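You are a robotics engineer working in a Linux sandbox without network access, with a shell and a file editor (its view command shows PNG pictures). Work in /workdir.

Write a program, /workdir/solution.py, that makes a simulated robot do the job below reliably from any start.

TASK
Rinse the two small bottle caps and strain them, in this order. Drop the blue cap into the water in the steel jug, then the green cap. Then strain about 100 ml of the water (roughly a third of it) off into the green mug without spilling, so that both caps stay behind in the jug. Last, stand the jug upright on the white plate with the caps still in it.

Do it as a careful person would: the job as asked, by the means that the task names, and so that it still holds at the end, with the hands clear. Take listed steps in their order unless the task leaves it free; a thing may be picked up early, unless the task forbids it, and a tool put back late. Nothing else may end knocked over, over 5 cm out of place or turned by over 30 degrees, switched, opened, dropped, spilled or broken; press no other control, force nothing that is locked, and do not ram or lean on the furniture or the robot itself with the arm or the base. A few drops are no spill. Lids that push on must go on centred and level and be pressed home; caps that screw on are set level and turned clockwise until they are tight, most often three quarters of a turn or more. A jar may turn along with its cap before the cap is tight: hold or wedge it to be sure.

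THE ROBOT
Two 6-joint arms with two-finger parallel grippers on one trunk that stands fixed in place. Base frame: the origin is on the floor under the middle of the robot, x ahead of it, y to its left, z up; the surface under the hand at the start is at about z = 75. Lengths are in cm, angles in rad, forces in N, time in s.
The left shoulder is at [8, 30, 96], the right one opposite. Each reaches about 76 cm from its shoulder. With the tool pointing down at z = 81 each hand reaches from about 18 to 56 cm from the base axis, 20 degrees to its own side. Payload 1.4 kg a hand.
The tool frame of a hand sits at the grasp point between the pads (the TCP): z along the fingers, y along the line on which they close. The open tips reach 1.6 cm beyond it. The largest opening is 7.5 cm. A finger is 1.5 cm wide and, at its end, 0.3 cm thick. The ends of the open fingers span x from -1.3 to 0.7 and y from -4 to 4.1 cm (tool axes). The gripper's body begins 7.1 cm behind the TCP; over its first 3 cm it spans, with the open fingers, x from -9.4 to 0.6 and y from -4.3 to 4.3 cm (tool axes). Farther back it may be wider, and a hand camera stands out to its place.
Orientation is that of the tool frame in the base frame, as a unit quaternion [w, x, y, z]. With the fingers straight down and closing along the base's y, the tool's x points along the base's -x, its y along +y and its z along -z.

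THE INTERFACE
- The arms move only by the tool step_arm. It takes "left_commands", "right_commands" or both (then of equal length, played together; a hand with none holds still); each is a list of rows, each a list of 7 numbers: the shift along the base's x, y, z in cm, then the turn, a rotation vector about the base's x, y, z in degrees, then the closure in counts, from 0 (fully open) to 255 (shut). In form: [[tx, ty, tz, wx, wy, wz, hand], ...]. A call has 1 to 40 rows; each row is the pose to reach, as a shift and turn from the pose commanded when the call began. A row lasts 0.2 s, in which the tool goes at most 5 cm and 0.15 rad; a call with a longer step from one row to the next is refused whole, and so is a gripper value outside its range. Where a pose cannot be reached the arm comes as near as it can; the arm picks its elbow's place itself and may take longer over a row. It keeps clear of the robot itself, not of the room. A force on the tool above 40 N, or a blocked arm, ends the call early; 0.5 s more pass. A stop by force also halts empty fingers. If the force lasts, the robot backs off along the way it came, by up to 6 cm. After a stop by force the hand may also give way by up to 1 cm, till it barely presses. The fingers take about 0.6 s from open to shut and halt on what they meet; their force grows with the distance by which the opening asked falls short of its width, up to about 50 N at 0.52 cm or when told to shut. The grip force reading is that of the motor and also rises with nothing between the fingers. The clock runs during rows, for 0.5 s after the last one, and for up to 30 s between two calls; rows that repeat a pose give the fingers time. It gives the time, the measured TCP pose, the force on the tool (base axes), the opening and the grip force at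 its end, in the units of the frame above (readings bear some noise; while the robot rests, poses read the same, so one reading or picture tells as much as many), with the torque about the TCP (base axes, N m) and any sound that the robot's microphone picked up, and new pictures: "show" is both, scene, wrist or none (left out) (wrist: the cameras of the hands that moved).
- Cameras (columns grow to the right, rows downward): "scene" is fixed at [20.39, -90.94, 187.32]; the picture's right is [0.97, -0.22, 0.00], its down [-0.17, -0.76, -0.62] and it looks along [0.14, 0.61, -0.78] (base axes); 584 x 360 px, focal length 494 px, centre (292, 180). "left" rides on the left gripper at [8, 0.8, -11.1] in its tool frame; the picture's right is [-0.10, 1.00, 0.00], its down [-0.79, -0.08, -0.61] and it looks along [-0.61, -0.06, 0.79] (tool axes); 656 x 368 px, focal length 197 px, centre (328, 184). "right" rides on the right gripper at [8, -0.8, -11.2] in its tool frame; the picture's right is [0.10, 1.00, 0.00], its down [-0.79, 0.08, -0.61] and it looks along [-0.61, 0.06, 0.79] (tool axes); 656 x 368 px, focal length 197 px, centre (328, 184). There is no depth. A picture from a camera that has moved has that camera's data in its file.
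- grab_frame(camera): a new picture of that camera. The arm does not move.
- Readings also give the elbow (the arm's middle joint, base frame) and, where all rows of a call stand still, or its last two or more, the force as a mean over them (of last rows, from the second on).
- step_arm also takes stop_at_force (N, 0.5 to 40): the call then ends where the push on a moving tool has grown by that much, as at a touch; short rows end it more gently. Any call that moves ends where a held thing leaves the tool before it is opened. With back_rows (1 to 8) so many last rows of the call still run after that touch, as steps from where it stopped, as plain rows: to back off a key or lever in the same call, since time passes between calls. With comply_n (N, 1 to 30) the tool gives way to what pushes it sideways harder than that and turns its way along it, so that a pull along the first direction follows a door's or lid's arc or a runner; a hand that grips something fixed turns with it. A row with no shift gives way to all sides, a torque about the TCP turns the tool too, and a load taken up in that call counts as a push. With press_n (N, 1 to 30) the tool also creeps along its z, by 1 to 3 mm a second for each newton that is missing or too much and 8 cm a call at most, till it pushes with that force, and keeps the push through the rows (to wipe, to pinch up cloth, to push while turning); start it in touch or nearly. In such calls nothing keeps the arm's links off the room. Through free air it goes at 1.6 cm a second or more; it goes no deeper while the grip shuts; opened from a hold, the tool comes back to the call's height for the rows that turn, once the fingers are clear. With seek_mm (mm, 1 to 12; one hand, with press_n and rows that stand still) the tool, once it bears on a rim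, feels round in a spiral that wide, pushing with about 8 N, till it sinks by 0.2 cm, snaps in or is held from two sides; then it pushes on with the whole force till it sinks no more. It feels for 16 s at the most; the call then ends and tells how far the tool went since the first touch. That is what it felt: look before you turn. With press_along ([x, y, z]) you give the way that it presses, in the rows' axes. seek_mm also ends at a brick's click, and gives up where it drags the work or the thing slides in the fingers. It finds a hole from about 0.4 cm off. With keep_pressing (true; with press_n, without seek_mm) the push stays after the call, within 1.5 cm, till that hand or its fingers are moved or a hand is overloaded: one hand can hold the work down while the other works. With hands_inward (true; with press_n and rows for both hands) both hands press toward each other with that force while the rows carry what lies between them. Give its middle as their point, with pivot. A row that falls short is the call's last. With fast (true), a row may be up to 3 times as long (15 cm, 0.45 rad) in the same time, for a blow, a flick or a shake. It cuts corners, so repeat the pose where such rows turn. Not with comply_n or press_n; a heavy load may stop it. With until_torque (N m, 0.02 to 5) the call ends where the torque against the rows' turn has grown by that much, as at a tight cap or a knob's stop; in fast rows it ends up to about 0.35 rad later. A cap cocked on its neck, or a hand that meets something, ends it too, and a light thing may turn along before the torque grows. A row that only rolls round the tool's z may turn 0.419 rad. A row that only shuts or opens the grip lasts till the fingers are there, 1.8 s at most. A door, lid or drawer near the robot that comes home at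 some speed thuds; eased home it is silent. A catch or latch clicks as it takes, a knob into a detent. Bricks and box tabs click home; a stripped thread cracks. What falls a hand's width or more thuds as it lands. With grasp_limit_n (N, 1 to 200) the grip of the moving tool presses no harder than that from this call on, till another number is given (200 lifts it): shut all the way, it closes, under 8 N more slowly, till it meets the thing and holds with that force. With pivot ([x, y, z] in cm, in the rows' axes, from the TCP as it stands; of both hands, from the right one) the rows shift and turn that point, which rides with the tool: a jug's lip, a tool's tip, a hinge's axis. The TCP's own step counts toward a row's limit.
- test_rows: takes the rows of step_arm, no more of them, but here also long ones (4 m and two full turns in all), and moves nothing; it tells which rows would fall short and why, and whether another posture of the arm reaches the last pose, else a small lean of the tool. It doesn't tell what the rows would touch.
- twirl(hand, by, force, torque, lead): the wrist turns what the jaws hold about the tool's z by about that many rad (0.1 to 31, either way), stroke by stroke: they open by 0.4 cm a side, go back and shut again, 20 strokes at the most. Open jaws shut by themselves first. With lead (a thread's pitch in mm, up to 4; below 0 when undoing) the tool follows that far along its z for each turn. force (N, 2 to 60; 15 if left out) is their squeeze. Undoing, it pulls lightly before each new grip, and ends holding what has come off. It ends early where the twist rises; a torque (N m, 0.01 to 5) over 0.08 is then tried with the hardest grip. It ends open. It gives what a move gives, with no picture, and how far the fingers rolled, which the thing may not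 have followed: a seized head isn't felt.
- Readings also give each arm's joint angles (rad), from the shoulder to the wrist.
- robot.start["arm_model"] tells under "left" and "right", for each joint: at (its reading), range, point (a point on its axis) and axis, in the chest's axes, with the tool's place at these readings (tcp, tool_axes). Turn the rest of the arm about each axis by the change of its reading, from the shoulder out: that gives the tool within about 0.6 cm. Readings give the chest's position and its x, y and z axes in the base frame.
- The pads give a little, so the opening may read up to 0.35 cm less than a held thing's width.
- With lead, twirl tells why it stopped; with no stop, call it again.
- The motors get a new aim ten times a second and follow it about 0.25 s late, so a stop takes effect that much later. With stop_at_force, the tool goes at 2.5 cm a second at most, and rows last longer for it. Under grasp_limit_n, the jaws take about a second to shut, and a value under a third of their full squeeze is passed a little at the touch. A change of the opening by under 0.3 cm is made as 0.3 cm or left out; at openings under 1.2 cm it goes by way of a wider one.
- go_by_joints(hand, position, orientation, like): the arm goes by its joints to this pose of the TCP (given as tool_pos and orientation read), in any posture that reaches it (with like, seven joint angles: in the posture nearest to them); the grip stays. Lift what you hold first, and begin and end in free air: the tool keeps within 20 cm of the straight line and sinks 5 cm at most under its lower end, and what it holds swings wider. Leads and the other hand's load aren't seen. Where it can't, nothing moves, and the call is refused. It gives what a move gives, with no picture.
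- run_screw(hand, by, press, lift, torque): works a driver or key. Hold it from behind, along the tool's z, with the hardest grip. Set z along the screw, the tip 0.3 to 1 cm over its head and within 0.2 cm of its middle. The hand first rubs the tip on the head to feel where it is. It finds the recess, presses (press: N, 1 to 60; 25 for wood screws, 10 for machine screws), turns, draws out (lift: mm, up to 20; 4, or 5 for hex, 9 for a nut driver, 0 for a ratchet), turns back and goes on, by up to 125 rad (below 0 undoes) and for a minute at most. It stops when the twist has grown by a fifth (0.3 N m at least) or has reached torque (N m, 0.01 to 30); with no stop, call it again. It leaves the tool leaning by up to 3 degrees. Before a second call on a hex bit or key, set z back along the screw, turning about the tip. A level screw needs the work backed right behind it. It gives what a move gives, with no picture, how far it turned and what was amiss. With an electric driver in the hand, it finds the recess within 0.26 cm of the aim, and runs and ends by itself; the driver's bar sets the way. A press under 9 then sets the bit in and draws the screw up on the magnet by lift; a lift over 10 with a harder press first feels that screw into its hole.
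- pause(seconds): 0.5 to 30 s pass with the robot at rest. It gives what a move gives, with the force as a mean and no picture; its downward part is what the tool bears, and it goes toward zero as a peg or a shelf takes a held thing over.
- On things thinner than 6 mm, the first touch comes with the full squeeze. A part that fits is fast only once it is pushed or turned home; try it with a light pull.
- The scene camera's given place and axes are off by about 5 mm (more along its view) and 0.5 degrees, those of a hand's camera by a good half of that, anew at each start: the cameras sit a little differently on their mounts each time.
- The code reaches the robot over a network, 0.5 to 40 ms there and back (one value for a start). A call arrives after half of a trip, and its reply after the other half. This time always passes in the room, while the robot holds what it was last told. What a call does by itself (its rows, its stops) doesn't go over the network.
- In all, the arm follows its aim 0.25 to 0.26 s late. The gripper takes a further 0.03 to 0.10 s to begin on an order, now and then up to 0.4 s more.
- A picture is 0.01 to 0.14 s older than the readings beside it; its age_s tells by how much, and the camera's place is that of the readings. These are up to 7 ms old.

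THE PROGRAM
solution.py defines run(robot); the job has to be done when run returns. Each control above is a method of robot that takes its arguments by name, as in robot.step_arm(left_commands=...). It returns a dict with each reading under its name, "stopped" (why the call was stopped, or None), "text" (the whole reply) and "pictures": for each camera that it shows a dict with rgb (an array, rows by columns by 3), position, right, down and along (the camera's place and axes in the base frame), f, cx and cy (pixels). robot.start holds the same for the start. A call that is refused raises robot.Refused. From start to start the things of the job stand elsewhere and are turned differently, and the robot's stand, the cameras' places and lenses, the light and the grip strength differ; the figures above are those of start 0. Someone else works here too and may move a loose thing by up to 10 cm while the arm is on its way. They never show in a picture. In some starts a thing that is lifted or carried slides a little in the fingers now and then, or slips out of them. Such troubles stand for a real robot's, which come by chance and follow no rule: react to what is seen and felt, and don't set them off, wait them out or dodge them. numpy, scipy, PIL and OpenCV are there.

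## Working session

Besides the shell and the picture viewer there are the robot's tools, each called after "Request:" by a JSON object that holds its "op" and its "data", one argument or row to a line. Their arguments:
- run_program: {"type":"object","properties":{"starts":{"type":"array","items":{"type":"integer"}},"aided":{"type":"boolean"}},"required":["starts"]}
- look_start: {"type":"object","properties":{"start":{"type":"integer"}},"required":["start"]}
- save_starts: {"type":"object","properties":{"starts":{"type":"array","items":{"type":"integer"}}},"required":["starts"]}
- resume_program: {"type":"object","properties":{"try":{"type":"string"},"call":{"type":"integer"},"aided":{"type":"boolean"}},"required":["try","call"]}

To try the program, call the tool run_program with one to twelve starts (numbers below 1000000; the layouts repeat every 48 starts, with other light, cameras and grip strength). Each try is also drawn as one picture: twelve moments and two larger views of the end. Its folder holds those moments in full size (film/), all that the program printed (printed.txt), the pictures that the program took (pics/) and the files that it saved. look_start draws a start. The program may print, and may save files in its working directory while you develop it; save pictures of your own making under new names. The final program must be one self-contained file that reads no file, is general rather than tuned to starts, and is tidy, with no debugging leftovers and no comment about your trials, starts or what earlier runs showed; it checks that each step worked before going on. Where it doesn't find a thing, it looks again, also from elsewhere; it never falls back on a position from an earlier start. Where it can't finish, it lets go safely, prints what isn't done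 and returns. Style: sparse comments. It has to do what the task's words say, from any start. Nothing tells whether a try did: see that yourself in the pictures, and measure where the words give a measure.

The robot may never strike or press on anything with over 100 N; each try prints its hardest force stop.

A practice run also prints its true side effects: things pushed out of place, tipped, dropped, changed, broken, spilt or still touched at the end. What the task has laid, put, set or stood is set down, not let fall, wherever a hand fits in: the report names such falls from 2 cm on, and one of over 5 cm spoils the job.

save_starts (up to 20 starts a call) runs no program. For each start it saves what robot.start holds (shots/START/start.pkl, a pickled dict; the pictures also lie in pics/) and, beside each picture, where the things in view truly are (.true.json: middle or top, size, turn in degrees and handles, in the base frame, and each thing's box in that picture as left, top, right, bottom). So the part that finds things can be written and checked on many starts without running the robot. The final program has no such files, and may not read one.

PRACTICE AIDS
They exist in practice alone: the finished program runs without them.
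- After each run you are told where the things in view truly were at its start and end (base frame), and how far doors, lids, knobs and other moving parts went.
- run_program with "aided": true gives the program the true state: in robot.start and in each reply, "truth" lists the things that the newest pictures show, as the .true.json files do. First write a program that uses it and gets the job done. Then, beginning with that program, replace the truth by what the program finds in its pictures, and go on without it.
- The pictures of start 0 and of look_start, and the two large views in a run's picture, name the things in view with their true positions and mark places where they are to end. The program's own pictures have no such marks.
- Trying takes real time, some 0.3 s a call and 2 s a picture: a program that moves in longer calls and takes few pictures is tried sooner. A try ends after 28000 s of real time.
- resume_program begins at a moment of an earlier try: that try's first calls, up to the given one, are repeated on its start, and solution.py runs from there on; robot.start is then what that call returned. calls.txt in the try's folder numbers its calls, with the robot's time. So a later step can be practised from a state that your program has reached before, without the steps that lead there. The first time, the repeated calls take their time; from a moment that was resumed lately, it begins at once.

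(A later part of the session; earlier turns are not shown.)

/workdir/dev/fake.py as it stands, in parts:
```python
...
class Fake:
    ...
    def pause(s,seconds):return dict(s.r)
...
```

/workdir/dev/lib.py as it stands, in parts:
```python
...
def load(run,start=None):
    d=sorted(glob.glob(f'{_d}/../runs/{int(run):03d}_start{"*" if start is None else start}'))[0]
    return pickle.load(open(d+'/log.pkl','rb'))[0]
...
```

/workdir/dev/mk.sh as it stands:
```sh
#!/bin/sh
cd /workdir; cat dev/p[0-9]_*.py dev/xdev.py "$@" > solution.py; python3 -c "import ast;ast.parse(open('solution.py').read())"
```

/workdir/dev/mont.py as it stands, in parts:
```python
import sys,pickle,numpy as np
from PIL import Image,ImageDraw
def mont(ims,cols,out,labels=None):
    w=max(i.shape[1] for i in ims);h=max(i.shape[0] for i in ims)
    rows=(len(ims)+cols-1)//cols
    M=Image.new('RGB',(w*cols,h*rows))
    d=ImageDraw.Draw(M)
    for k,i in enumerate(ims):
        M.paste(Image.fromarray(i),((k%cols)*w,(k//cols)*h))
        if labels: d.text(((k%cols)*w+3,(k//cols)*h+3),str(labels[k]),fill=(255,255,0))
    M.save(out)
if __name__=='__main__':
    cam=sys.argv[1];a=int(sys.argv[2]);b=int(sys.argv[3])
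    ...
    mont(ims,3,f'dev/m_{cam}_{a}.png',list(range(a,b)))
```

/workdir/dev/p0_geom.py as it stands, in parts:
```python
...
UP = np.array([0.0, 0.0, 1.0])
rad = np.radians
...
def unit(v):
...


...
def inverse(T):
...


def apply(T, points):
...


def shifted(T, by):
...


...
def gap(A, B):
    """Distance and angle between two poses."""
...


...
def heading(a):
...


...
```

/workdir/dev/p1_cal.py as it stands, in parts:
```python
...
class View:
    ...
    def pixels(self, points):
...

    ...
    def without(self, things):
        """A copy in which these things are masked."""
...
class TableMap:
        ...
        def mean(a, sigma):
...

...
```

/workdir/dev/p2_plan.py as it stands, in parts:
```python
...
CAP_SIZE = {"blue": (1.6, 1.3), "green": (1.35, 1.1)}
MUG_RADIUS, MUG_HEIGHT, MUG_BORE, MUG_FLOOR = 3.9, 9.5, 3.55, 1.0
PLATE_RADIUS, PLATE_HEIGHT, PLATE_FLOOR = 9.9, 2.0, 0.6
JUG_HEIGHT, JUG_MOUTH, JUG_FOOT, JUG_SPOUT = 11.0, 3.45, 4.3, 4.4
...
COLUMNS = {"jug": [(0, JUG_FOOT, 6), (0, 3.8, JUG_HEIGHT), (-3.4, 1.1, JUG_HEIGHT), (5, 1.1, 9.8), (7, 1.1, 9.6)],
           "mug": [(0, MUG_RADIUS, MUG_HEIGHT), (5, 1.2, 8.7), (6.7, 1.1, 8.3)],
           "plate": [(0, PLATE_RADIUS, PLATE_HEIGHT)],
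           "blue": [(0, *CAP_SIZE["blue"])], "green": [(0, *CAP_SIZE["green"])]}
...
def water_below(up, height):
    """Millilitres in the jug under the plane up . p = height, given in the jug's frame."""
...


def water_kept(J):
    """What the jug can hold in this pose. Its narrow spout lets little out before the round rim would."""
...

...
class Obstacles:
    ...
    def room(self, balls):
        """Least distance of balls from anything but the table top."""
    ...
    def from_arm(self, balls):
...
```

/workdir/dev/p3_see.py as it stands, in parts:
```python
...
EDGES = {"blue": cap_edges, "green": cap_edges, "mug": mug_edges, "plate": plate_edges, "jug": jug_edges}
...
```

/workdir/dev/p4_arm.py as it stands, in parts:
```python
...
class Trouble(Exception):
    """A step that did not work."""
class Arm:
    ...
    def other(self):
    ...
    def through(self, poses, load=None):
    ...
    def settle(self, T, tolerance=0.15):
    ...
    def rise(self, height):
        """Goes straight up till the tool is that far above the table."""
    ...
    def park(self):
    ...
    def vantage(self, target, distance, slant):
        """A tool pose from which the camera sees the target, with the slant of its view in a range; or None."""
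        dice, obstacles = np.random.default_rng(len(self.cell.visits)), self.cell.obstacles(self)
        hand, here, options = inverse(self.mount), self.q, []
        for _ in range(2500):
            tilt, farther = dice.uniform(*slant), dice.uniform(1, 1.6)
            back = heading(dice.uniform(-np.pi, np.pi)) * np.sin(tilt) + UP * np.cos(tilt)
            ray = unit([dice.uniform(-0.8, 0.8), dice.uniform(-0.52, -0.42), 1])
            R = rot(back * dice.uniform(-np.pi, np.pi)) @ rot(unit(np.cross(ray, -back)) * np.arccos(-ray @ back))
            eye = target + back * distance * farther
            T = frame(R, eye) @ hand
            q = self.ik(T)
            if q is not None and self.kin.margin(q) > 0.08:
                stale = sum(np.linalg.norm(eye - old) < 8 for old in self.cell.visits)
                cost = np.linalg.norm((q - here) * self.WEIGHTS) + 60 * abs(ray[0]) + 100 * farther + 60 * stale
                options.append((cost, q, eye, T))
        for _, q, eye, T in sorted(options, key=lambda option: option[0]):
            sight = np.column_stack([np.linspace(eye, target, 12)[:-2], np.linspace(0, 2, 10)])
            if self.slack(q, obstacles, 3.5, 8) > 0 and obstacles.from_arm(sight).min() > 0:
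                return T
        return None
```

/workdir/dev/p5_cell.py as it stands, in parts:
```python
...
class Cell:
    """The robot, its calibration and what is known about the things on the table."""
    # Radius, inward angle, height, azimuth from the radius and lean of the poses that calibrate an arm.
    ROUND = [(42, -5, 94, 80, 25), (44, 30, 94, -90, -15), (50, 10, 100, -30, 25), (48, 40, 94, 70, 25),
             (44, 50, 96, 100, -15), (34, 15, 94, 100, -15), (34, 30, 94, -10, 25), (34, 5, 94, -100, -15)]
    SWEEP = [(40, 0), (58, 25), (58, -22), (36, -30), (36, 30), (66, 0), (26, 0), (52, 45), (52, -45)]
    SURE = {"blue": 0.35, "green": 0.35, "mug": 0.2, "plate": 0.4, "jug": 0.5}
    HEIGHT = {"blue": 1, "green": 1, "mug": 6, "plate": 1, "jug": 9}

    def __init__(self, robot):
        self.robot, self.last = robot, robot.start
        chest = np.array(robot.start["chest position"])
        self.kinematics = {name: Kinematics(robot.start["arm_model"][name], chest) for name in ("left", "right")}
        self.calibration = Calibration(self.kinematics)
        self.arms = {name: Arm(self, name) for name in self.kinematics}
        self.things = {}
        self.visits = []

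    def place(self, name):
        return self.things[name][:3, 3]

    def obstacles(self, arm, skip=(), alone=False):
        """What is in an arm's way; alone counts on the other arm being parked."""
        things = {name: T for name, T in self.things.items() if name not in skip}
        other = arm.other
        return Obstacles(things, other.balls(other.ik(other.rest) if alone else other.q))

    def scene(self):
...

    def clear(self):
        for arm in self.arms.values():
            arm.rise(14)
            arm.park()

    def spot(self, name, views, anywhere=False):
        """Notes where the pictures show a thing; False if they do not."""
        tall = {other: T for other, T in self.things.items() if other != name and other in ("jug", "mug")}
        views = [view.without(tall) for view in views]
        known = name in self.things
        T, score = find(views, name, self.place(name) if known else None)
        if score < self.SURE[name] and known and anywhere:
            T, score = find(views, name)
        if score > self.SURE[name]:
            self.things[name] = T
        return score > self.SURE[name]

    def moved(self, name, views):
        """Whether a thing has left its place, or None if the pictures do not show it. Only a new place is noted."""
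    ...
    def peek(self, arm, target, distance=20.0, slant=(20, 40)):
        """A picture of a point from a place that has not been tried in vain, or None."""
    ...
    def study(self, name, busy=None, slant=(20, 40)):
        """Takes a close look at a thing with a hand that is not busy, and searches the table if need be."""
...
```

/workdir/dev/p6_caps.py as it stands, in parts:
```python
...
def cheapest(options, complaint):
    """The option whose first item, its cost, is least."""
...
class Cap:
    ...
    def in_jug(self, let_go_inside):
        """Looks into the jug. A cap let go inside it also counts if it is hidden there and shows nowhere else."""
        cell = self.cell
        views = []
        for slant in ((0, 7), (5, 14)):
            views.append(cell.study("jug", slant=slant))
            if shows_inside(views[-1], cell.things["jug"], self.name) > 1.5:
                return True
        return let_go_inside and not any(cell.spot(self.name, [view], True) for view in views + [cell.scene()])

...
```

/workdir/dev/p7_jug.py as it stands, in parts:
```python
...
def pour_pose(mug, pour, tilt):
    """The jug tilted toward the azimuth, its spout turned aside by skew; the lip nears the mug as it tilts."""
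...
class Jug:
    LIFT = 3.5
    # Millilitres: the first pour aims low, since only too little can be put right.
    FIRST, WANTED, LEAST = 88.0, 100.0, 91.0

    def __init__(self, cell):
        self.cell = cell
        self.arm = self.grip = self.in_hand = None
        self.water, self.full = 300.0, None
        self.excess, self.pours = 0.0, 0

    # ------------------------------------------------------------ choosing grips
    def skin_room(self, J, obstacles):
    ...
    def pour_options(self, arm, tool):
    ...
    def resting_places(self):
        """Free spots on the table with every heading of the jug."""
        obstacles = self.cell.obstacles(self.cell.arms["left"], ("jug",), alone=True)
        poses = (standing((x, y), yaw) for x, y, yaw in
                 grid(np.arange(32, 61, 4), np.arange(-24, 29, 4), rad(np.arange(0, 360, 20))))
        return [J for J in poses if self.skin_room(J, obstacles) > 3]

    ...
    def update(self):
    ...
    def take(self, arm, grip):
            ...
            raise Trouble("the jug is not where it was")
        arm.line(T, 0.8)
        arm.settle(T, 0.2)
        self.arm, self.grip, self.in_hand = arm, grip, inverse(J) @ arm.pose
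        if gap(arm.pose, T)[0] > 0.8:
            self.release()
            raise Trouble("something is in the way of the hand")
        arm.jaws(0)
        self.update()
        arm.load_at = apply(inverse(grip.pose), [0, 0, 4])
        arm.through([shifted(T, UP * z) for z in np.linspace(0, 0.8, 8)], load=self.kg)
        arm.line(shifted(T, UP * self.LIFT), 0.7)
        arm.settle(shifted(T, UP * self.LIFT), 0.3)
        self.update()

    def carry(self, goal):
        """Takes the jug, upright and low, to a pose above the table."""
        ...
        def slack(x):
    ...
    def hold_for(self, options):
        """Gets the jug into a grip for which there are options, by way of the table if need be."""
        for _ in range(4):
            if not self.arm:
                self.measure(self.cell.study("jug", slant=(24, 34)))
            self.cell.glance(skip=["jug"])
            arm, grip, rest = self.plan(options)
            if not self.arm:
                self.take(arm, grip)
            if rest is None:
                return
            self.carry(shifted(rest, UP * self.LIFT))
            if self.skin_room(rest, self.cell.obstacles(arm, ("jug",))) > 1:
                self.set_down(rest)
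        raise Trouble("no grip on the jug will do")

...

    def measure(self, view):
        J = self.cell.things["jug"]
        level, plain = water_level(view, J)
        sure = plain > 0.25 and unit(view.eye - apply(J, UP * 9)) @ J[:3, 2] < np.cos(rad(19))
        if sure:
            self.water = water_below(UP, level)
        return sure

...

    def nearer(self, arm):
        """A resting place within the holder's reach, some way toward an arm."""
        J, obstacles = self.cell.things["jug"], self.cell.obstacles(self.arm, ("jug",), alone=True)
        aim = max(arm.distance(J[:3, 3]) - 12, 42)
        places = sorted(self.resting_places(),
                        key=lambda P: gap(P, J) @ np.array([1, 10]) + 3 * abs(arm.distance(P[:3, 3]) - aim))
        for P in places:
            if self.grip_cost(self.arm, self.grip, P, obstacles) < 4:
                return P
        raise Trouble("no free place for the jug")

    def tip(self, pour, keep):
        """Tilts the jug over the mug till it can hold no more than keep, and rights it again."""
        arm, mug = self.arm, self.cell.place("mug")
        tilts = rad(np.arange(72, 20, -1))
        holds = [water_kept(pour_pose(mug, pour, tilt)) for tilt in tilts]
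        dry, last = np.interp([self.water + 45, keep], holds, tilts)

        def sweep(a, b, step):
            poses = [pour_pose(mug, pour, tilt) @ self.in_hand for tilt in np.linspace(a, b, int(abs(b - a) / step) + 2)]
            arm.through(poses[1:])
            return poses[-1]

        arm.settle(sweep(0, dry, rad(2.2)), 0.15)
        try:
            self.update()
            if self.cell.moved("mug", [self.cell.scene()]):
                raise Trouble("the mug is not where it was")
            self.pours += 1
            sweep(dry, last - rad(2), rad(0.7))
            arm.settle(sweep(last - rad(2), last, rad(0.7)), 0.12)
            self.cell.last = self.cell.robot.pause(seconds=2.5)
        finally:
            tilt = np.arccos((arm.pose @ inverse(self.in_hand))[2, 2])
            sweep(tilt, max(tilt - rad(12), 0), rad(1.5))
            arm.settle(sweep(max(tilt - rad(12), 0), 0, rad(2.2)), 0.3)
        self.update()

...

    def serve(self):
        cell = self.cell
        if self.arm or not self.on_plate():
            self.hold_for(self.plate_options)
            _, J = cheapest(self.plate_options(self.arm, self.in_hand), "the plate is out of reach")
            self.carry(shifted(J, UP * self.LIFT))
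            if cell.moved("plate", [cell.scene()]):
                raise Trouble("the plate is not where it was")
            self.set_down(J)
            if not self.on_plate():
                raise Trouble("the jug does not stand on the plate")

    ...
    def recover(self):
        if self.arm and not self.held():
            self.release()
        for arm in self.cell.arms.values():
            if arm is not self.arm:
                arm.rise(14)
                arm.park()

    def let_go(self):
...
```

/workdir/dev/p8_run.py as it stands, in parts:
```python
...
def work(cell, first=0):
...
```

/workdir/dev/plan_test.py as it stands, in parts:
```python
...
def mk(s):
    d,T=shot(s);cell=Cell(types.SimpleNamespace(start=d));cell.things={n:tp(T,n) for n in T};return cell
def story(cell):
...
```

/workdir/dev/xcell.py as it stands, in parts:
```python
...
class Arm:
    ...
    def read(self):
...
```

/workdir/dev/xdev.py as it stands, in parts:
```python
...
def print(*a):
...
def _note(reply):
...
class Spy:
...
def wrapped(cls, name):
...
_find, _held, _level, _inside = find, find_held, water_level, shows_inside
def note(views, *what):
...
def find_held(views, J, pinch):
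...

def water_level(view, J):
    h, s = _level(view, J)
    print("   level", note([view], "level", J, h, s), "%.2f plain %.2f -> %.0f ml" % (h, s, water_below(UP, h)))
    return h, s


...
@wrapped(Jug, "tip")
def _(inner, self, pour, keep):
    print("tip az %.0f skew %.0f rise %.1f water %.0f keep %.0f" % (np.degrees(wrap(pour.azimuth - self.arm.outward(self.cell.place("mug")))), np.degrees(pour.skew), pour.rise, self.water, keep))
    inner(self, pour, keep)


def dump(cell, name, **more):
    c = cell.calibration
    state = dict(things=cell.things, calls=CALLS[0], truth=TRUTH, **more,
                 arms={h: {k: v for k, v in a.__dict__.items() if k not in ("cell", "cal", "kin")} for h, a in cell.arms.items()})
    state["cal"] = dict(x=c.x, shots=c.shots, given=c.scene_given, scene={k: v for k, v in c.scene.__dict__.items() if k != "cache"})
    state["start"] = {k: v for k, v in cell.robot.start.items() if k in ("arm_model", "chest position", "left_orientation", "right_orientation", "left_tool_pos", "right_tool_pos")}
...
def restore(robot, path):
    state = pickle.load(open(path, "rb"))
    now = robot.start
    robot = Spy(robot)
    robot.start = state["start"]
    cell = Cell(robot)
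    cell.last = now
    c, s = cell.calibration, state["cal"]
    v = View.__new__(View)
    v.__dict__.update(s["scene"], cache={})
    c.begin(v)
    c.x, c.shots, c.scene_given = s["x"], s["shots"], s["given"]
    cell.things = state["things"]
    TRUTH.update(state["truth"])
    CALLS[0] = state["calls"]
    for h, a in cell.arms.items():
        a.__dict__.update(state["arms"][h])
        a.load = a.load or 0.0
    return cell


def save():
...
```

```bash
cd /workdir; python3 - <<'E'
p='dev/p2_plan.py';s=open(p).read()
s=s.replace("3.9, 9.5, 3.55, 1.0","3.9, 9.5, 3.55, 0.8")
open(p,'w').write(s)

p='dev/p4_arm.py';s=open(p).read()
s=s.replace('''        for _, q, eye, T in sorted(options, key=lambda option: option[0]):
            sight = np.column_stack([np.linspace(eye, target, 12)[:-2], np.linspace(0, 2, 10)])
            if self.slack(q, obstacles, 3.5, 8) > 0 and obstacles.from_arm(sight).min() > 0:
''','''        aimed_at = [name for name, T in self.cell.things.items() if np.linalg.norm((T[:3, 3] - target)[:2]) < 4]
        screens = self.cell.obstacles(self, aimed_at)
        for _, q, eye, T in sorted(options, key=lambda option: option[0]):
            sight = np.column_stack([np.linspace(eye, target, 12)[:-2], np.linspace(0, 1.5, 10)])
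            if self.slack(q, obstacles, 3.5, 8) > 0 and screens.room(sight) > 0:
''')
open(p,'w').write(s)

p='dev/p5_cell.py';s=open(p).read()
s=s.replace('''    HEIGHT = {''','''    # The table's near edge may face any of these ways.
    EDGE = np.array([heading(a) for a in rad(np.arange(-40, 41, 10))])
    HEIGHT = {''')
s=s.replace('''        self.visits = []

    def place''','''        self.visits = []
        self.brink = np.full(len(self.EDGE), np.inf)

    def place''')
s=s.replace('''    def obstacles(self''','''    def note(self, name, T):
        self.things[name] = T
        self.brink = np.minimum(self.brink, self.EDGE @ T[:3, 3] - min(COLUMNS[name][0][1], 6))

    def supports(self, point, radius):
        """Whether the table is sure to be under a disc, judged by where things have stood."""
        return (self.EDGE @ point - radius > self.brink).all()

    def obstacles(self''')
s=s.replace('''            self.things[name] = T
        return score''','''            self.note(name, T)
        return score''')
s=s.replace('''    def clear(self):
        for arm in self.arms.values():
            arm.rise(14)
            arm.park()
''','''    def clear(self, busy=None):
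        for arm in self.arms.values():
            if arm is not busy:
                arm.rise(14)
                arm.park()
''')
open(p,'w').write(s)

p='dev/p6_caps.py';s=open(p).read()
s=s.replace("self.name) > 1.5:","self.name) > 2:")
open(p,'w').write(s)

p='dev/p7_jug.py';s=open(p).read()
s=s.replace("if self.skin_room(J, obstacles) > 3]","if self.cell.supports(J[:3, 3], JUG_FOOT) and self.skin_room(J, obstacles) > 3]")
s=s.replace("88.0, 100.0, 91.0","82.0, 100.0, 90.0")
s=s.replace('''        self.water, self.full = 300.0, None
        self.excess, self.pours = 0.0, 0
''','''        self.water, self.readings = 300.0, []
        self.full = self.poured = None
        self.excess = 0.0
''')
s=s.replace('''                self.measure(self.cell.study("jug", slant=(24, 34)))
''','''                self.gauge(self.cell.study("jug", slant=(24, 34)), "jug")
''')
a=s.index('    def measure(self');b=s.index('    def nearer(')
s=s[:a]+'''    def gauge(self, view, name):
        """The millilitres that a picture shows in the jug or the mug, or None."""
        T = self.cell.things[name]
        level, plain = water_level(view, name, T)
        if plain < 0.65 or unit(view.eye - apply(T, UP * 9)) @ T[:3, 2] > np.cos(rad(17)):
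            return None
        if name == "mug":
            return np.pi * MUG_BORE ** 2 * (level - MUG_FLOOR)
        water = water_below(UP, level - 0.1)
        if self.poured is None:
            self.readings.append(water)
            self.water = np.median(self.readings)
        return water

    def inspect(self):
        """Has the free hand look at the held jug, to see how it hangs. Gives the water in it, or None."""
        cell, arm = self.cell, self.arm
        cell.visits = []
        for _ in range(4):
            view = cell.peek(arm.other, cell.place("jug") + UP * 9, 19.0, (24, 34))
            if view is None:
                arm.other.park()
                self.carry(shifted(self.nearer(arm.other), UP * self.LIFT))
                continue
            J, score = find_held([view], cell.things["jug"], self.in_hand[:3, 3])
            if score > cell.SURE["jug"]:
                if gap(J, cell.things["jug"]) @ np.array([1, 8]) > 0.9:
                    self.in_hand, cell.things["jug"] = inverse(J) @ arm.pose, J
                water = self.gauge(view, "jug")
                if water is not None:
                    return water
        return None

    def in_mug(self):
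        cell = self.cell
        cell.visits = []
        for _ in range(2):
            view = cell.peek(self.arm.other, cell.place("mug") + UP * 8, 19.0, (20, 36))
            water = view and self.gauge(view.without({"jug": cell.things["jug"]}), "mug")
            if water is not None:
                return water
        return None

    def take_stock(self):
        """Judges what has been poured by the jug's level, the mug's level and the tilt that was reached."""
        water = self.inspect()
        if self.poured is None:
            if not self.readings:
                raise Trouble("cannot see the water in the jug")
            self.full = self.water if water is None else water
            return
        seen = [x for x in (None if water is None else self.full - water, self.in_mug()) if x is not None]
        agree = len(seen) == 2 and abs(seen[0] - seen[1]) < 20
        more = (np.mean(seen) if agree else np.median(seen + [self.poured])) - self.poured
        self.poured, self.water, self.excess = self.poured + more, self.water - more, self.excess - more

'''+s[b:]
a=s.index('    def tip(self');b=s.index('    def serve(')
s=s[:a]+'''    def tip(self, pour, amount):
        """Tilts the jug over the mug till that much has run out, and rights it again."""
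        arm, mug = self.arm, self.cell.place("mug")
        tilts = rad(np.arange(72, 20, -1))
        holds = [water_kept(pour_pose(mug, pour, tilt)) + self.excess for tilt in tilts]
        dry, last = np.interp([self.water + 75, self.water - amount], holds, tilts)

        def sweep(a, b, step):
            poses = [pour_pose(mug, pour, tilt) @ self.in_hand for tilt in np.linspace(a, b, int(abs(b - a) / step) + 2)]
            arm.through(poses[1:])
            return poses[-1]

        arm.settle(sweep(0, dry, rad(2.2)), 0.15)
        try:
            self.update()
            if self.cell.moved("mug", [self.cell.scene()]):
                raise Trouble("the mug is not where it was")
            self.poured, self.water = (self.poured or 0) + amount, self.water - amount
            sweep(dry, last - rad(2), rad(0.7))
            arm.settle(sweep(last - rad(2), last, rad(0.7)), 0.12)
            self.cell.last = self.cell.robot.pause(seconds=2.5)
        finally:
            tilt = np.arccos(min((arm.pose @ inverse(self.in_hand))[2, 2], 1))
            sweep(tilt, max(tilt - rad(12), 0), rad(1.5))
            arm.settle(sweep(max(tilt - rad(12), 0), 0, rad(2.2)), 0.3)
        self.update()

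    def strain(self):
        cell = self.cell
        self.hold_for(self.pour_options)
        arm = self.arm
        for _ in range(6):
            _, pour = cheapest(self.pour_options(arm, self.in_hand), "the mug is out of reach")
            mug = cell.place("mug")
            self.carry(pour_pose(mug, pour, 0))
            self.take_stock()
            arm.other.park()
            if self.poured is not None and self.poured > self.LEAST:
                return print(f"about {self.poured:.0f} ml are in the mug")
            if cell.moved("mug", [cell.scene()]) is None:
                cell.study("mug", busy=arm)
                arm.other.park()
            if np.linalg.norm(cell.place("mug") - mug) < 1:
                self.carry(pour_pose(mug, pour, 0))
                self.tip(pour, self.FIRST if self.poured is None else self.WANTED - self.poured)
        raise Trouble("too little water came out")

'''+s[b:]
s=s.replace('''        for arm in self.cell.arms.values():
            if arm is not self.arm:
                arm.rise(14)
                arm.park()
''','''        self.cell.clear(busy=self.arm)
''')
s=s.replace('''        self.update()
        start, end = coordinates''','''        self.update()
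        if gap(self.cell.things["jug"], goal) @ np.array([1, 15]) < 0.8:
            return
        start, end = coordinates''')
open(p,'w').write(s)

p='dev/xdev.py';s=open(p).read()
s=s.replace('''def water_level(view, J):
    h, s = _level(view, J)
    print("   level", note([view], "level", J, h, s), "%.2f plain %.2f -> %.0f ml" % (h, s, water_below(UP, h)))''','''def water_level(view, name, J):
    h, s = _level(view, name, J)
    print("   level", name, note([view], "level", J, h, s, name), "%.2f plain %.2f -> %.0f ml" % (h, s, water_below(UP, h - .1) if name == "jug" else np.pi * MUG_BORE ** 2 * (h - MUG_FLOOR)))''')
s=s.replace('''def _(inner, self, pour, keep):
    print("tip az %.0f skew %.0f rise %.1f water %.0f keep %.0f" % (''','''def _(inner, self, pour, keep):
    print("tip az %.0f skew %.0f rise %.1f water %.0f amount %.0f" % (''')
s=s.replace('''    inner(self, pour, keep)
''','''    inner(self, pour, keep)


@wrapped(Jug, "take_stock")
def _(inner, self):
    inner(self)
    print("STOCK full %.0f water %.0f poured %s excess %.0f" % (self.full, self.water, self.poured and round(self.poured), self.excess))
''')
open(p,'w').write(s)
E
sed -i "s/cell.things={n:tp(T,n) for n in T};return cell/[cell.note(n,tp(T,n)) for n in T];return cell/" dev/plan_test.py
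cat > dev/x10.py <<'E'


def run(robot):
    _note(robot.start)
    cell = Cell(Spy(robot))
    survey = cell.survey
    def first():
        survey()
        dump(cell, "s1", brink=cell.brink)
    cell.survey = first
    try:
        work(cell)
    finally:
        save()
E
sed -i 's/    cell.things = state\["things"\]/    cell.things = state["things"]\n    cell.brink = state.get("brink", cell.brink)/' dev/xdev.py
dev/mk.sh dev/x10.py; (python3 dev/plan_test.py "range(0,18)" > /tmp/a.txt & python3 dev/plan_test.py "range(18,36)" > /tmp/b.txt; wait); cat /tmp/a.txt /tmp/b.txt | cut -d' ' -f1,8-
```

```text
0 rR20@-101 ->[ 40. -20.] -120 rH55@0 POUR az-50 sk0 r0.0 c0.0 | rH55@0 PLATE c0.0 3s
1 rH55@0 POUR az50 sk0 r0.0 c0.0 | rH55@0 PLATE c0.0 2s
2 lR20@-69 ->[52. 16.] -120 rH65@0 POUR az-70 sk12 r0.0 c3.1 | rH65@0 ->[48.  0.] 160 lH55@0 PLATE c0.0 3s
3 rR35@-101 ->[56.  0.] -120 rH65@0 POUR az-70 sk12 r0.0 c3.1 | rH65@0 ->[52. -8.] 140 lH55@0 PLATE c0.0 3s
4 rR20@-69 ->[ 40. -12.] -100 rH65@0 POUR az-50 sk0 r0.0 c0.0 | rH65@0 PLATE c0.0 4s
5 rR20@-76 ->[44. -8.] 160 rH55@0 POUR az-50 sk0 r0.0 c0.0 | rH55@0 PLATE c0.0 4s
6 rH55@0 POUR az-70 sk12 r0.0 c3.1 | rH55@0 ->[44. -4.] 160 lH55@0 PLATE c0.0 3s
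7 rR20@69 ->[ 48. -12.] 140 rH65@0 POUR az20 sk0 r0.0 c0.1 | rH65@0 PLATE c0.0 3s
8 lR20@-101 ->[44. 24.] -120 lH55@0 POUR az-70 sk12 r0.0 c3.1 | lH55@0 PLATE c0.0 4s
9 lR20@-101 ->[40. 12.] -140 rH55@0 POUR az50 sk0 r0.0 c0.0 | rH55@0 PLATE c0.0 4s
10 lR20@-101 ->[40. 12.] -100 rH65@0 POUR az30 sk0 r0.0 c0.0 | rH65@0 ->[48.  8.] -140 lH55@0 PLATE c0.0 4s
11 lR20@-119 ->[44.  4.] -80 rH65@0 POUR az70 sk-34 r0.0 c8.9 | rH65@0 PLATE c0.0 2s
12 lR20@-69 ->[48.  8.] -120 rH55@0 POUR az-70 sk12 r0.0 c3.1 | rH55@0 ->[44.  0.] 160 lH55@0 PLATE c0.0 4s
13 lH55@0 ->[52.  0.] 160 rH65@0 POUR az-60 sk12 r0.0 c4.3 | rH65@0 ->[48. -4.] 160 lH55@0 PLATE c0.0 3s
14 lR20@-119 ->[44. 12.] -100 rH65@0 POUR az-50 sk0 r0.0 c0.0 | rH65@0 ->[44. -4.] 160 lH55@0 PLATE c0.0 5s
15 rH65@0 POUR az30 sk0 r0.0 c0.0 | rH65@0 ->[48.  4.] -140 lH55@0 PLATE c0.0 3s
16 lR20@-119 ->[44.  4.] -100 rH55@0 POUR az-70 sk12 r0.0 c3.1 | rH55@0 ->[44. -4.] 160 lH55@0 PLATE c0.0 3s
17 lH55@0 ->[44. 12.] 100 lH65@0 POUR az-60 sk12 r0.0 c3.6 | lH65@0 PLATE c0.0 4s
18 rR20@-101 ->[44.  0.] -120 rH65@0 POUR az30 sk0 r0.0 c0.0 | rH65@0 PLATE c0.0 4s
19 lR20@-94 ->[44.  0.] -120 rH65@0 POUR az20 sk0 r0.0 c1.8 | rH65@0 ->[52.  0.] -160 lH55@0 PLATE c0.0 4s
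20 rH55@0 POUR az-80 sk34 r0.0 c8.9 | rH55@0 ->[ 60. -12.] 140 lH65@0 PLATE c0.1 1s
21 rH55@0 POUR az60 sk0 r0.0 c0.0 | rH55@0 ->[ 48. -12.] 180 lH55@0 PLATE c0.0 3s
22 rH45@0 POUR az80 sk-12 r0.0 c3.2 | rH45@0 ->[ 56. -12.] 180 lH55@0 PLATE c0.0 2s
23 rH65@0 POUR az-70 sk12 r0.0 c3.1 | rH65@0 ->[48.  0.] 160 lH55@0 PLATE c0.0 2s
24 rH55@0 POUR az-70 sk12 r0.0 c3.1 | rH55@0 ->[44.  4.] 160 lH55@0 PLATE c0.0 3s
25 rR20@69 ->[44. -8.] 140 rH55@0 POUR az60 sk0 r0.0 c0.0 | rH55@0 PLATE c0.0 3s
26 lR20@-119 ->[44.  8.] -100 rH65@0 POUR az20 sk0 r0.0 c0.6 | rH65@0 PLATE c0.1 4s
27 lR20@-69 ->[48.  8.] -120 rH55@0 POUR az-70 sk12 r0.0 c3.1 | rH55@0 ->[48. -4.] 140 lH55@0 PLATE c0.0 4s
28 rR20@69 ->[48. -8.] 140 rH55@0 POUR az-70 sk12 r0.0 c3.1 | rH55@0 ->[48. -8.] 140 lH55@0 PLATE c0.0 4s
29 rH65@0 POUR az-50 sk0 r0.0 c0.0 | rH65@0 PLATE c0.0 2s
30 lH55@0 ->[60. -4.] 160 rH65@0 POUR az-70 sk24 r0.0 c6.3 | rH65@0 ->[ 60. -12.] 140 lH65@0 PLATE c0.0 2s
31 lH55@0 ->[ 48. -12.] 140 rH65@0 POUR az-20 sk0 r0.0 c0.3 | rH65@0 PLATE c0.0 4s
32 rH65@0 POUR az-50 sk0 r0.0 c0.0 | rH65@0 PLATE c1.8 2s
33 rR20@-101 ->[44. -8.] -140 rH55@0 POUR az-50 sk0 r0.0 c0.0 | rH55@0 PLATE c0.2 3s
34 rR20@-69 ->[ 44. -12.] -100 rH65@0 POUR az20 sk0 r0.0 c1.1 | rH65@0 ->[ 52. -16.] 180 lH55@0 PLATE c0.0 4s
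35 lH55@0 ->[48.  8.] 160 rH65@0 POUR az30 sk0 r0.0 c0.0 | rH65@0 ->[48.  0.] 180 lH55@0 PLATE c0.0 4s
```

Request:
{"op": "run_program", "data": {
  "starts": [20,2,9,11],
  "aided": true
}}

```text
start 20: the program ran to its end; ended at 363 s after 119 calls; force stops 0; side effects: none; picture: runs/014_start20/film.png
truly, at the start (base frame, cm): lid middle [51.9, 10.0, 75.6], turned -90.0 degrees; steel milk jug middle [62.2, -5.7, 80.5], turned -107.0 degrees; lid middle [45.9, -11.0, 75.5], turned -90.0 degrees; mug middle [69.5, -23.4, 79.7], turned 32.0 degrees; side plate middle [82.8, 26.0, 76.0], turned 156.0 degrees
truly, at the end (base frame, cm): lid middle [51.9, 10.0, 75.6], turned -90.0 degrees; steel milk jug middle [62.2, -5.7, 80.5], turned -107.0 degrees; lid middle [45.9, -11.0, 75.5], turned -90.0 degrees; mug middle [69.5, -23.4, 79.7], turned 32.0 degrees; side plate middle [82.8, 26.0, 76.0], turned 156.0 degrees
9.16] [-0.71 -0.84  0.  ]
 75   229s  249r trouble: things around the blue cap are not where they were
 78   232s  253r    find [30] green 0.00 [ 32.52 -24.19] [-13.38 -13.19   0.  ]
 78   232s  253r >> Cell  study blue
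 81   246s  265r    find [31] blue 0.87 [51.46  9.44] [-0.44 -0.56  0.  ]
 81   246s  265r >> Cap blue pick
 85   261s  278r    find [32] jug 0.58 [63.3   2.91] [  0.56   6.84 158.21]
 85   261s  278r    find [32] mug 0.00 [ 54.2  -38.12] [-13.73 -13.74 -49.83]
 85   261s  278r    find [32] blue 0.63 [51.27  9.16] [-0.63 -0.84  0.  ]
 85   261s  278r trouble: things around the blue cap are not where they were
 86   263s  279r    off right [-0.13 -0.05 -0.79] 0.5 deg load 0.00
 88   264s  281r    find [33] green 0.00 [ 32.52 -24.19] [-13.38 -13.19   0.  ]
 88   264s  281r >> Cell  study blue
 91   278s  294r    find [34] blue 0.86 [51.53  9.42] [-0.37 -0.58  0.  ]
 91   278s  294r >> Cap blue pick
 95   294s  308r    find [35] jug 0.61 [62.53 -4.73] [ -0.21  -0.8  165.91]
 95   294s  308r    find [35] mug 0.00 [ 54.2  -38.12] [-13.73 -13.74 -49.83]
 95   294s  308r    find [35] blue 0.57 [51.44  9.29] [-0.46 -0.71  0.  ]
 95   294s  308r trouble: things around the blue cap are not where they were
 98   297s  312r    find [36] green 0.00 [ 32.52 -24.19] [-13.38 -13.19   0.  ]
 98   297s  312r >> Cell  study blue
101   310s  330r    find [37] blue 0.87 [51.36  9.44] [-0.54 -0.56  0.  ]
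101   310s  330r >> Cap blue pick
105   326s  349r    find [38] jug 0.62 [62.27 -4.64] [ -0.48  -0.71 166.09]
105   326s  349r    find [38] mug 0.00 [ 54.2  -38.12] [-13.73 -13.74 -49.83]
105   326s  349r    find [38] blue 0.57 [51.25  9.14] [-0.65 -0.86  0.  ]
105   326s  349r trouble: things around the blue cap are not where they were
108   329s  353r    find [39] green 0.00 [ 32.52 -24.19] [-13.38 -13.19   0.  ]
108   329s  354r >> Cell  study blue
111   343s  367r    find [40] blue 0.87 [51.42  9.36] [-0.48 -0.64  0.  ]
111   343s  367r >> Cap blue pick
115   358s  381r    find [41] jug 0.64 [62.83 -4.61] [  0.09  -0.68 169.5 ]
115   358s  382r    find [41] mug 0.00 [ 54.2  -38.12] [-13.73 -13.74 -49.83]
115   358s  382r    find [41] blue 0.57 [51.5   9.36] [-0.4  -0.64  0.  ]
115   358s  382r trouble: things around the blue cap are not where they were
119   363s  386r gave up (things around the blue cap are not where they were); not done: drop the blue cap into the jug, drop the green cap into the jug, strain 100 ml into the mug, stand the jug on the plate

start 2: the program ran to its end; ended at 484 s after 200 calls; force stops 0; side effects: none; picture: runs/014_start2/film.png
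truly, at the start (base frame, cm): lid middle [42.0, 28.9, 75.6], turned -90.0 degrees; steel milk jug middle [51.9, 13.6, 80.5], turned -90.0 degrees; lid middle [36.0, 7.9, 75.5], turned -90.0 degrees; mug middle [55.6, -11.6, 79.7], turned -133.0 degrees; side plate middle [68.9, 41.2, 76.0], turned -89.0 degrees
truly, at the end (base frame, cm): steel milk jug middle [67.5, 41.0, 81.1], turned -170.0 degrees; mug middle [58.5, -16.1, 79.7], turned -134.0 degrees; side plate middle [68.9, 41.2, 76.0], turned -89.0 degrees
-3.2, 84.0] yaw 138.0 tilt 2 (call 158) | believed [54.54 -3.02 84.13] yaw 139 tilt 0.4 1.25
158   376s  907r >> Jug  carry
158   376s  907r    after carry true [52.6, -3.2, 84.0] yaw 138.0 tilt 2 (call 158) | believed [54.54 -3.02 84.13] yaw 139 tilt 0.4 1.25
158   376s  907r >> Jug  inspect
161   386s  948r    held [45] 0.60 slid [-0.19  0.13 -0.55] 1.7 true [52.6, -3.2, 84.0] yaw 138.0 tilt 2 (call 161) | believed [54.61 -3.25 83.7 ] yaw 139 tilt 2.0
161   386s  948r    level jug [45] 4.26 plain 0.80 -> 194 ml
161   386s  949r STOCK full 277 water 185 poured 92 excess 0
163   398s  991r about 92 ml are in the mug
163   398s  991r >> Jug  serve
164   398s  992r plan plate_options right handle lean 55 at 0 (array([56., -4.]), 160) 0.4s
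164   398s  992r >> Jug  carry
165   401s 1005r    off right [ 0.01  0.11 -0.7 ] 0.8 deg load 0.48
166   402s 1008r    after carry true [52.3, -3.5, 84.1] yaw 160.0 tilt 2 (call 166) | believed [54.2  -3.39 84.03] yaw 160 tilt 0.4 1.25
166   402s 1008r >> Jug  set_down
167   403s 1013r    off right [-0.08  0.08  0.69] 0.4 deg load 0.48
172   412s 1046r    off right [-0.44 -0.26 -1.5 ] 2.3 deg load 0.00
173   413s 1049r    after set_down true [52.6, -3.6, 80.5] yaw 161.0 tilt 0 (call 173) | believed [54.26 -3.37 80.5 ] yaw 160 tilt 0.0 None
173   413s 1049r >> Cell  study jug
175   421s 1069r    find [47] jug 0.80 [56.23 -3.84] [ 1.89  0.36 -0.09]
175   421s 1069r    level jug [47] 3.87 plain 3.84 -> 175 ml
176   421s 1073r plan plate_options left handle lean 55 at 0 None 0.2s
176   421s 1073r >> Jug  take left
184   444s 1127r    shut left 1.22 52.4
185   446s 1136r    off left [-0.1   0.31 -0.61] 0.8 deg load 0.37
186   448s 1142r    after take true [52.5, -3.3, 83.9] yaw 160.0 tilt 1 (call 186) | believed [54.37 -3.29 84.04] yaw 161 tilt 0.2 1.22
186   448s 1142r >> Jug  carry
189   457s 1175r    after carry true [67.2, 40.9, 84.2] yaw -170.0 tilt 4 (call 189) | believed [69.1  41.23 84.67] yaw -170 tilt 0.3 1.22
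190   457s 1176r    find [50] plate 0.44 [71.   41.16] [ 2.1  -0.04  0.  ]
190   457s 1176r >> Jug  set_down
193   461s 1194r    off left [0.3  0.16 0.72] 1.2 deg load 0.37
197   469s 1213r    after set_down true [67.5, 41.0, 81.1] yaw -170.0 tilt 0 (call 197) | believed [69.04 41.27 81.1 ] yaw -170 tilt 0.0 None
197   469s 1213r >> Cell  study jug
199   475s 1226r    find [51] jug 0.78 [71.41 41.8 ] [ 2.08  0.48 -0.5 ]
199   475s 1226r    find [51] plate 0.34 [70.84 41.61] [1.94 0.41 0.  ]
200   484s 1237r done

start 9: the program ran to its end; ended at 545 s after 210 calls; force stops 0; side effects: none; picture: runs/014_start9/film.png
truly, at the start (base frame, cm): lid middle [27.6, 20.0, 75.6], turned -90.0 degrees; steel milk jug middle [35.3, 10.5, 80.5], turned 175.0 degrees; lid middle [21.6, -1.0, 75.5], turned -90.0 degrees; mug middle [41.3, -9.6, 79.7], turned -46.0 degrees; side plate middle [57.9, 17.7, 76.0], turned -82.0 degrees
truly, at the end (base frame, cm): steel milk jug middle [56.4, 16.6, 81.1], turned -137.0 degrees; mug middle [41.3, -9.6, 79.7], turned -46.0 degrees; side plate middle [57.9, 17.7, 76.0], turned -82.0 degrees
36.2, -21.5, 84.6] yaw -107.0 tilt 2 (call 171) | believed [ 35.45 -21.39  84.11] yaw -107 tilt 0.8 1.22
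171   436s  832r >> Jug  tip
171   436s  832r tip az 40 skew 0 rise 0.0 water 194 amount 18
179   459s  990r    after tip true [36.0, -21.4, 84.5] yaw -106.0 tilt 2 (call 179) | believed [ 35.26 -21.27  84.09] yaw -106 tilt 0.5 1.22
179   459s  990r >> Jug  carry
180   461s  997r    after carry true [40.6, -22.3, 84.7] yaw -88.0 tilt 2 (call 180) | believed [ 39.88 -21.98  84.24] yaw -87 tilt 0.6 1.22
180   461s  997r >> Jug  inspect
182   470s 1027r    held [53] 0.35 slid [-0.81 -0.2  -0.11] 5.5 true [40.6, -22.3, 84.7] yaw -88.0 tilt 2 (call 182) | believed [ 39.65 -21.13  84.53] yaw -87 tilt 6.0
184   475s 1047r    held [54] 0.54 slid [-0.15  0.05  0.  ] 1.5 true [40.6, -22.2, 84.7] yaw -88.0 tilt 2 (call 184) | believed [ 39.93 -21.8   84.35] yaw -87 tilt 2.0
184   475s 1047r    level jug [54] 3.52 plain 0.14 -> 159 ml
186   480s 1066r    held [55] 0.70 slid [-0.11  0.19  0.11] -1.1 true [40.6, -22.2, 84.7] yaw -88.0 tilt 2 (call 186) | believed [ 40.07 -21.87  84.28] yaw -87 tilt 0.6
186   480s 1066r    level jug [55] 2.86 plain 0.35 -> 127 ml
188   483s 1080r    held [56] 0.65 slid [-0.11  0.08 -0.47] 1.2 true [40.6, -22.2, 84.7] yaw -88.0 tilt 2 (call 188) | believed [ 39.96 -21.85  83.86] yaw -87 tilt 1.7
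188   483s 1080r    level jug [56] 3.29 plain 0.24 -> 149 ml
190   488s 1097r    level mug [57] 4.69 plain 1.65 -> 154 ml
190   488s 1097r STOCK full 275 water 149 poured 127 excess -27
191   496s 1123r about 127 ml are in the mug
191   496s 1123r >> Jug  serve
192   496s 1125r plan plate_options right handle lean 55 at 0 None 0.3s
192   496s 1125r >> Jug  carry
194   507s 1174r    off right [0.22 0.36 1.27] 1.9 deg load 0.46
196   509s 1183r    after carry true [56.9, 17.1, 85.5] yaw -137.0 tilt 2 (call 196) | believed [55.77 17.13 84.76] yaw -137 tilt 0.1 1.22
197   509s 1184r    find [59] plate 0.40 [56.8  17.89] [-1.1   0.19  0.  ]
197   509s 1184r >> Jug  set_down
199   512s 1194r    off right [-0.03 -0.25 -0.66] 0.6 deg load 0.46
205   520s 1220r    off right [-0.04  0.11 -0.98] 0.7 deg load 0.00
206   522s 1221r    after set_down true [56.4, 16.6, 81.1] yaw -137.0 tilt 0 (call 206) | believed [55.7  17.06 81.1 ] yaw -137 tilt 0.0 None
206   522s 1221r >> Cell  study jug
209   537s 1243r    find [60] jug 0.74 [56.58 18.11] [-1.17  0.25  0.26]
209   537s 1243r    find [60] plate 0.22 [56.78 18.14] [-1.12  0.44  0.  ]
210   545s 1253r done

start 11: the program ran to its end; ended at 210 s after 112 calls; force stops 0; side effects: none; picture: runs/014_start11/film.png
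truly, at the start (base frame, cm): lid middle [28.8, 7.6, 75.6], turned -45.0 degrees; steel milk jug middle [46.0, 4.8, 80.5], turned -38.0 degrees; lid middle [39.5, -11.5, 75.5], turned -45.0 degrees; mug middle [66.7, -11.1, 79.7], turned 130.0 degrees; side plate middle [47.7, 31.7, 76.0], turned 163.0 degrees
truly, at the end (base frame, cm): lid middle [29.0, 7.7, 75.6], turned -45.0 degrees; steel milk jug middle [46.0, 4.8, 80.5], turned -38.0 degrees; lid middle [39.5, -11.5, 75.5], turned -45.0 degrees; mug middle [63.6, -4.4, 79.7], turned 130.0 degrees; side plate middle [47.7, 31.7, 76.0], turned 163.0 degrees
nd [23] blue 0.89 [28.6   7.23] [-0.2  -0.37  0.  ]
 56   158s  188r    find [24] blue 0.50 [28.76  6.91] [-0.04 -0.69  0.  ]
 58   163s  192r    shut left 3.1 15.4
 59   166s  194r >> Cap blue drop
 61   168s  199r    find [25] jug 0.64 [44.14  5.44] [ -0.4   -0.5  -11.05]
 64   171s  203r    find [26] jug 0.64 [35.92 -4.61] [  -8.62  -10.55 -132.16]
 64   171s  203r trouble: the jug is not where it was
 66   172s  205r >> Cap blue drop
 68   173s  208r    find [28] jug 0.71 [44.31  5.42] [-0.23 -0.52 19.29]
 69   174s  209r    off left [0.17 0.03 0.64] 0.8 deg load 0.00
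 71   175s  211r    find [29] jug 0.63 [36.16 -4.73] [  -8.39  -10.67 -131.54]
 71   175s  211r trouble: the jug is not where it was
 72   176s  212r    off left [-0.35  0.12 -0.93] 1.4 deg load 0.00
 73   176s  213r >> Cap blue drop
 75   178s  215r    find [31] jug 0.74 [44.34  5.39] [-0.2  -0.55 16.58]
 78   180s  219r    find [32] jug 0.63 [36.17 -4.97] [  -8.37  -10.91 -132.25]
 78   180s  219r trouble: the jug is not where it was
 79   181s  220r    off left [-0.33  0.16 -0.71] 1.3 deg load 0.00
 80   181s  221r >> Cap blue drop
 82   182s  223r    find [34] jug 0.70 [44.33  5.39] [-0.21 -0.55 19.29]
 85   185s  226r    find [35] jug 0.57 [36.   -4.44] [  -8.54  -10.38 -174.68]
 85   185s  226r trouble: the jug is not where it was
 86   186s  227r    off left [-0.12  0.1  -0.64] 0.9 deg load 0.00
 87   186s  228r >> Cap blue drop
 89   187s  231r    find [37] jug 0.70 [44.28  5.41] [-0.26 -0.53 17.55]
 90   189s  232r    off left [0.07 0.06 0.67] 0.8 deg load 0.00
 92   190s  234r    find [38] jug 0.62 [36.09 -4.73] [  -8.45  -10.67 -131.88]
 92   190s  234r trouble: the jug is not where it was
 93   191s  236r    off left [-0.18  0.08 -0.65] 0.9 deg load 0.00
 94   191s  236r >> Cap blue drop
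 96   192s  239r    find [40] jug 0.71 [44.38  5.41] [-0.17 -0.53 18.87]
 99   195s  243r    find [41] jug 0.62 [36.11 -4.62] [  -8.43  -10.56 -131.33]
 99   195s  243r trouble: the jug is not where it was
101   196s  245r >> Cap blue drop
103   197s  247r    find [43] jug 0.67 [44.17  5.5 ] [ -0.37  -0.44 174.29]
104   198s  248r    off left [ 0.08 -0.01  0.69] 0.7 deg load 0.00
106   199s  250r    find [44] jug 0.62 [36.03 -4.66] [  -8.51  -10.6  -132.29]
106   199s  250r trouble: the jug is not where it was
112   210s  261r gave up (the jug is not where it was); not done: drop the blue cap into the jug, drop the green cap into the jug, strain 100 ml into the mug, stand the jug on the plate
```

```bash
cd /workdir; cat > dev/vf.py <<'E'
import sys;sys.path.insert(0,'dev')
from lib import *
L=load(*sys.argv[1].split(':'));ims=[];lab=[]
for i in eval(sys.argv[2]):
    e=L[i];v=view(e);im=np.clip(v.rgb*1.35,0,255).astype(np.uint8);im[v.free==0]=im[v.free==0]*[.8,.6,.6]
    im=cv2.resize(im,(656,368)) if im.shape[1]==656 else cv2.copyMakeBorder(im,0,8,0,72,0)
    t=''
    for n in e['notes']:
        name='jug' if n[0]=='held' else n[0]
        if name in EDGES:
            T=n[1];t+=' %s %.2f'%(n[0],n[2])
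            for ed in EDGES[name](name,apply(inverse(T),v.eye)[None]):
                for u in v.pixels(apply(T,ed[3].reshape(-1,3))): cv2.circle(im,tuple(int(round(a)) for a in np.clip(u,-9,9999)),1,(255,0,0) if name!='mug' else (255,255,0),-1)
    ims.append(im);lab.append(f"{i} {e['tag']} call {e['calls']}"+t)
mont(ims,int(sys.argv[3]) if len(sys.argv)>3 else 3,'dev/v.png',lab)
E
head -32 runs/014_start20/printed.txt; echo; head -40 runs/014_start11/printed.txt; python3 dev/vf.py 14:20 "[0,17,18,19,20,21,32,35,38]"; cp dev/v.png dev/z.png; python3 dev/vf.py 14:11 "[19,20,21,22,23,24,25,26,28]"
```

```text
  6    11s   12r    find [0] blue 0.85 [52.68 10.43] [0.78 0.43 0.  ]
  6    11s   12r    find [0] green 0.85 [ 46.72 -10.71] [0.82 0.29 0.  ]
  6    11s   12r    find [0] mug 0.57 [ 68.97 -24.06] [1.04 0.32 1.71]
  6    11s   12r    find [0] plate 0.72 [83.56 26.56] [ 0.76  0.56 -0.  ]
  6    11s   12r    find [0] jug 0.89 [63.5  -3.81] [ 0.76  0.12 -0.21]
 40   115s  148r >> Cell  study jug
 42   122s  155r    find [18] jug 0.88 [62.22 -4.8 ] [-0.52 -0.87 -1.5 ]
 42   122s  155r >> Cell  study mug
 44   126s  160r    find [19] mug 0.26 [ 67.19 -25.14] [-0.74 -0.76 -2.  ]
 44   126s  160r >> Cell  study plate
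 48   142s  173r    find [20] plate 0.53 [81.44 24.92] [-1.36 -1.08 -0.  ]
 48   142s  173r == dumped s1 at call 48
 49   142s  174r    find [21] blue 0.00 [63.51  3.41] [11.61 -6.59  0.  ]
 49   142s  174r    find [21] blue 0.10 [ 91.46 -55.22] [ 39.56 -65.22   0.  ]
 49   142s  174r >> Cell  study blue
 51   149s  180r    find [22] blue 0.85 [51.46  9.46] [-0.44 -0.54  0.  ]
 51   149s  180r >> Cap blue pick
 55   166s  193r    find [23] jug 0.59 [62.59 -4.75] [ -0.15  -0.82 159.45]
 55   166s  193r    find [23] mug 0.00 [ 54.2  -38.12] [-13.73 -13.74 -49.83]
 55   166s  193r    find [23] blue 0.71 [51.42  9.13] [-0.48 -0.87  0.  ]
 55   166s  193r trouble: things around the blue cap are not where they were
 56   167s  194r    off right [-0.13  0.01 -0.66] 0.7 deg load 0.00
 58   169s  196r    find [24] green 0.00 [ 32.52 -24.19] [-13.38 -13.19   0.  ]
 58   169s  196r >> Cell  study blue
 61   182s  208r    find [25] blue 0.87 [51.5   9.43] [-0.4  -0.57  0.  ]
 61   182s  208r >> Cap blue pick
 65   197s  221r    find [26] jug 0.58 [63.11  2.86] [  0.37   6.79 158.51]
 65   197s  221r    find [26] mug 0.00 [ 54.2  -38.12] [-13.73 -13.74 -49.83]
 65   197s  221r    find [26] blue 0.70 [51.33  9.26] [-0.57 -0.74  0.  ]
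 65   197s  221r trouble: things around the blue cap are not where they were
 68   200s  224r    find [27] green 0.00 [ 32.52 -24.19] [-13.38 -13.19   0.  ]
 68   200s  224r >> Cell  study blue

  6    11s   11r    find [0] blue 0.78 [28.99  6.36] [ 0.19 -1.24  0.  ]
  6    11s   11r    find [0] green 0.87 [ 39.29 -12.73] [-0.21 -1.23  0.  ]
  6    11s   11r    find [0] mug 0.51 [ 67.81 -13.47] [-0.08 -0.95  1.29]
  6    11s   11r    find [0] plate 0.77 [47.7  30.08] [ 0.   -1.62 -0.  ]
  6    11s   11r    find [0] jug 0.81 [44.55  4.86] [ 0.   -1.08  1.72]
 40   113s  145r >> Cell  study jug
 42   119s  151r    find [18] jug 0.69 [44.28  5.23] [-0.26 -0.7   0.22]
 42   119s  151r >> Cell  study mug
 44   132s  161r    TRUTH mug went [66.7, -11.1, 79.7] -> [63.6, -4.4, 79.7]
 45   132s  163r    find [19] mug 0.66 [64.28 -6.48] [-0.51 -0.67 -0.25]
 47   136s  167r    find [20] mug 0.52 [64.16 -6.45] [-0.63 -0.64 -1.21]
 47   136s  167r >> Cell  study plate
 50   149s  178r    find [21] plate 0.44 [47.38 31.34] [-0.33 -0.36 -0.  ]
 50   149s  178r == dumped s1 at call 50
 51   149s  179r >> Cap blue pick
 54   156s  185r    find [23] jug 0.42 [43.98  5.66] [-0.56 -0.28 25.21]
 54   156s  185r    find [23] mug 0.47 [63.92 -6.38] [-0.87 -0.56 -0.29]
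 54   156s  185r    find [23] blue 0.89 [28.6   7.23] [-0.2  -0.37  0.  ]
 56   158s  188r    find [24] blue 0.50 [28.76  6.91] [-0.04 -0.69  0.  ]
 58   163s  192r    shut left 3.1 15.4
 59   166s  194r >> Cap blue drop
 61   168s  199r    find [25] jug 0.64 [44.14  5.44] [ -0.4   -0.5  -11.05]
 64   171s  203r    find [26] jug 0.64 [35.92 -4.61] [  -8.62  -10.55 -132.16]
 64   171s  203r trouble: the jug is not where it was
 66   172s  205r >> Cap blue drop
 68   173s  208r    find [28] jug 0.71 [44.31  5.42] [-0.23 -0.52 19.29]
 69   174s  209r    off left [0.17 0.03 0.64] 0.8 deg load 0.00
 71   175s  211r    find [29] jug 0.63 [36.16 -4.73] [  -8.39  -10.67 -131.54]
 71   175s  211r trouble: the jug is not where it was
 72   176s  212r    off left [-0.35  0.12 -0.93] 1.4 deg load 0.00
 73   176s  213r >> Cap blue drop
 75   178s  215r    find [31] jug 0.74 [44.34  5.39] [-0.2  -0.55 16.58]
 78   180s  219r    find [32] jug 0.63 [36.17 -4.97] [  -8.37  -10.91 -132.25]
 78   180s  219r trouble: the jug is not where it was
 79   181s  220r    off left [-0.33  0.16 -0.71] 1.3 deg load 0.00
 80   181s  221r >> Cap blue drop
 82   182s  223r    find [34] jug 0.70 [44.33  5.39] [-0.21 -0.55 19.29]
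 85   185s  226r    find [35] jug 0.57 [36.   -4.44] [  -8.54  -10.38 -174.68]
 85   185s  226r trouble: the jug is not where it was
 86   186s  227r    off left [-0.12  0.1  -0.64] 0.9 deg load 0.00
```

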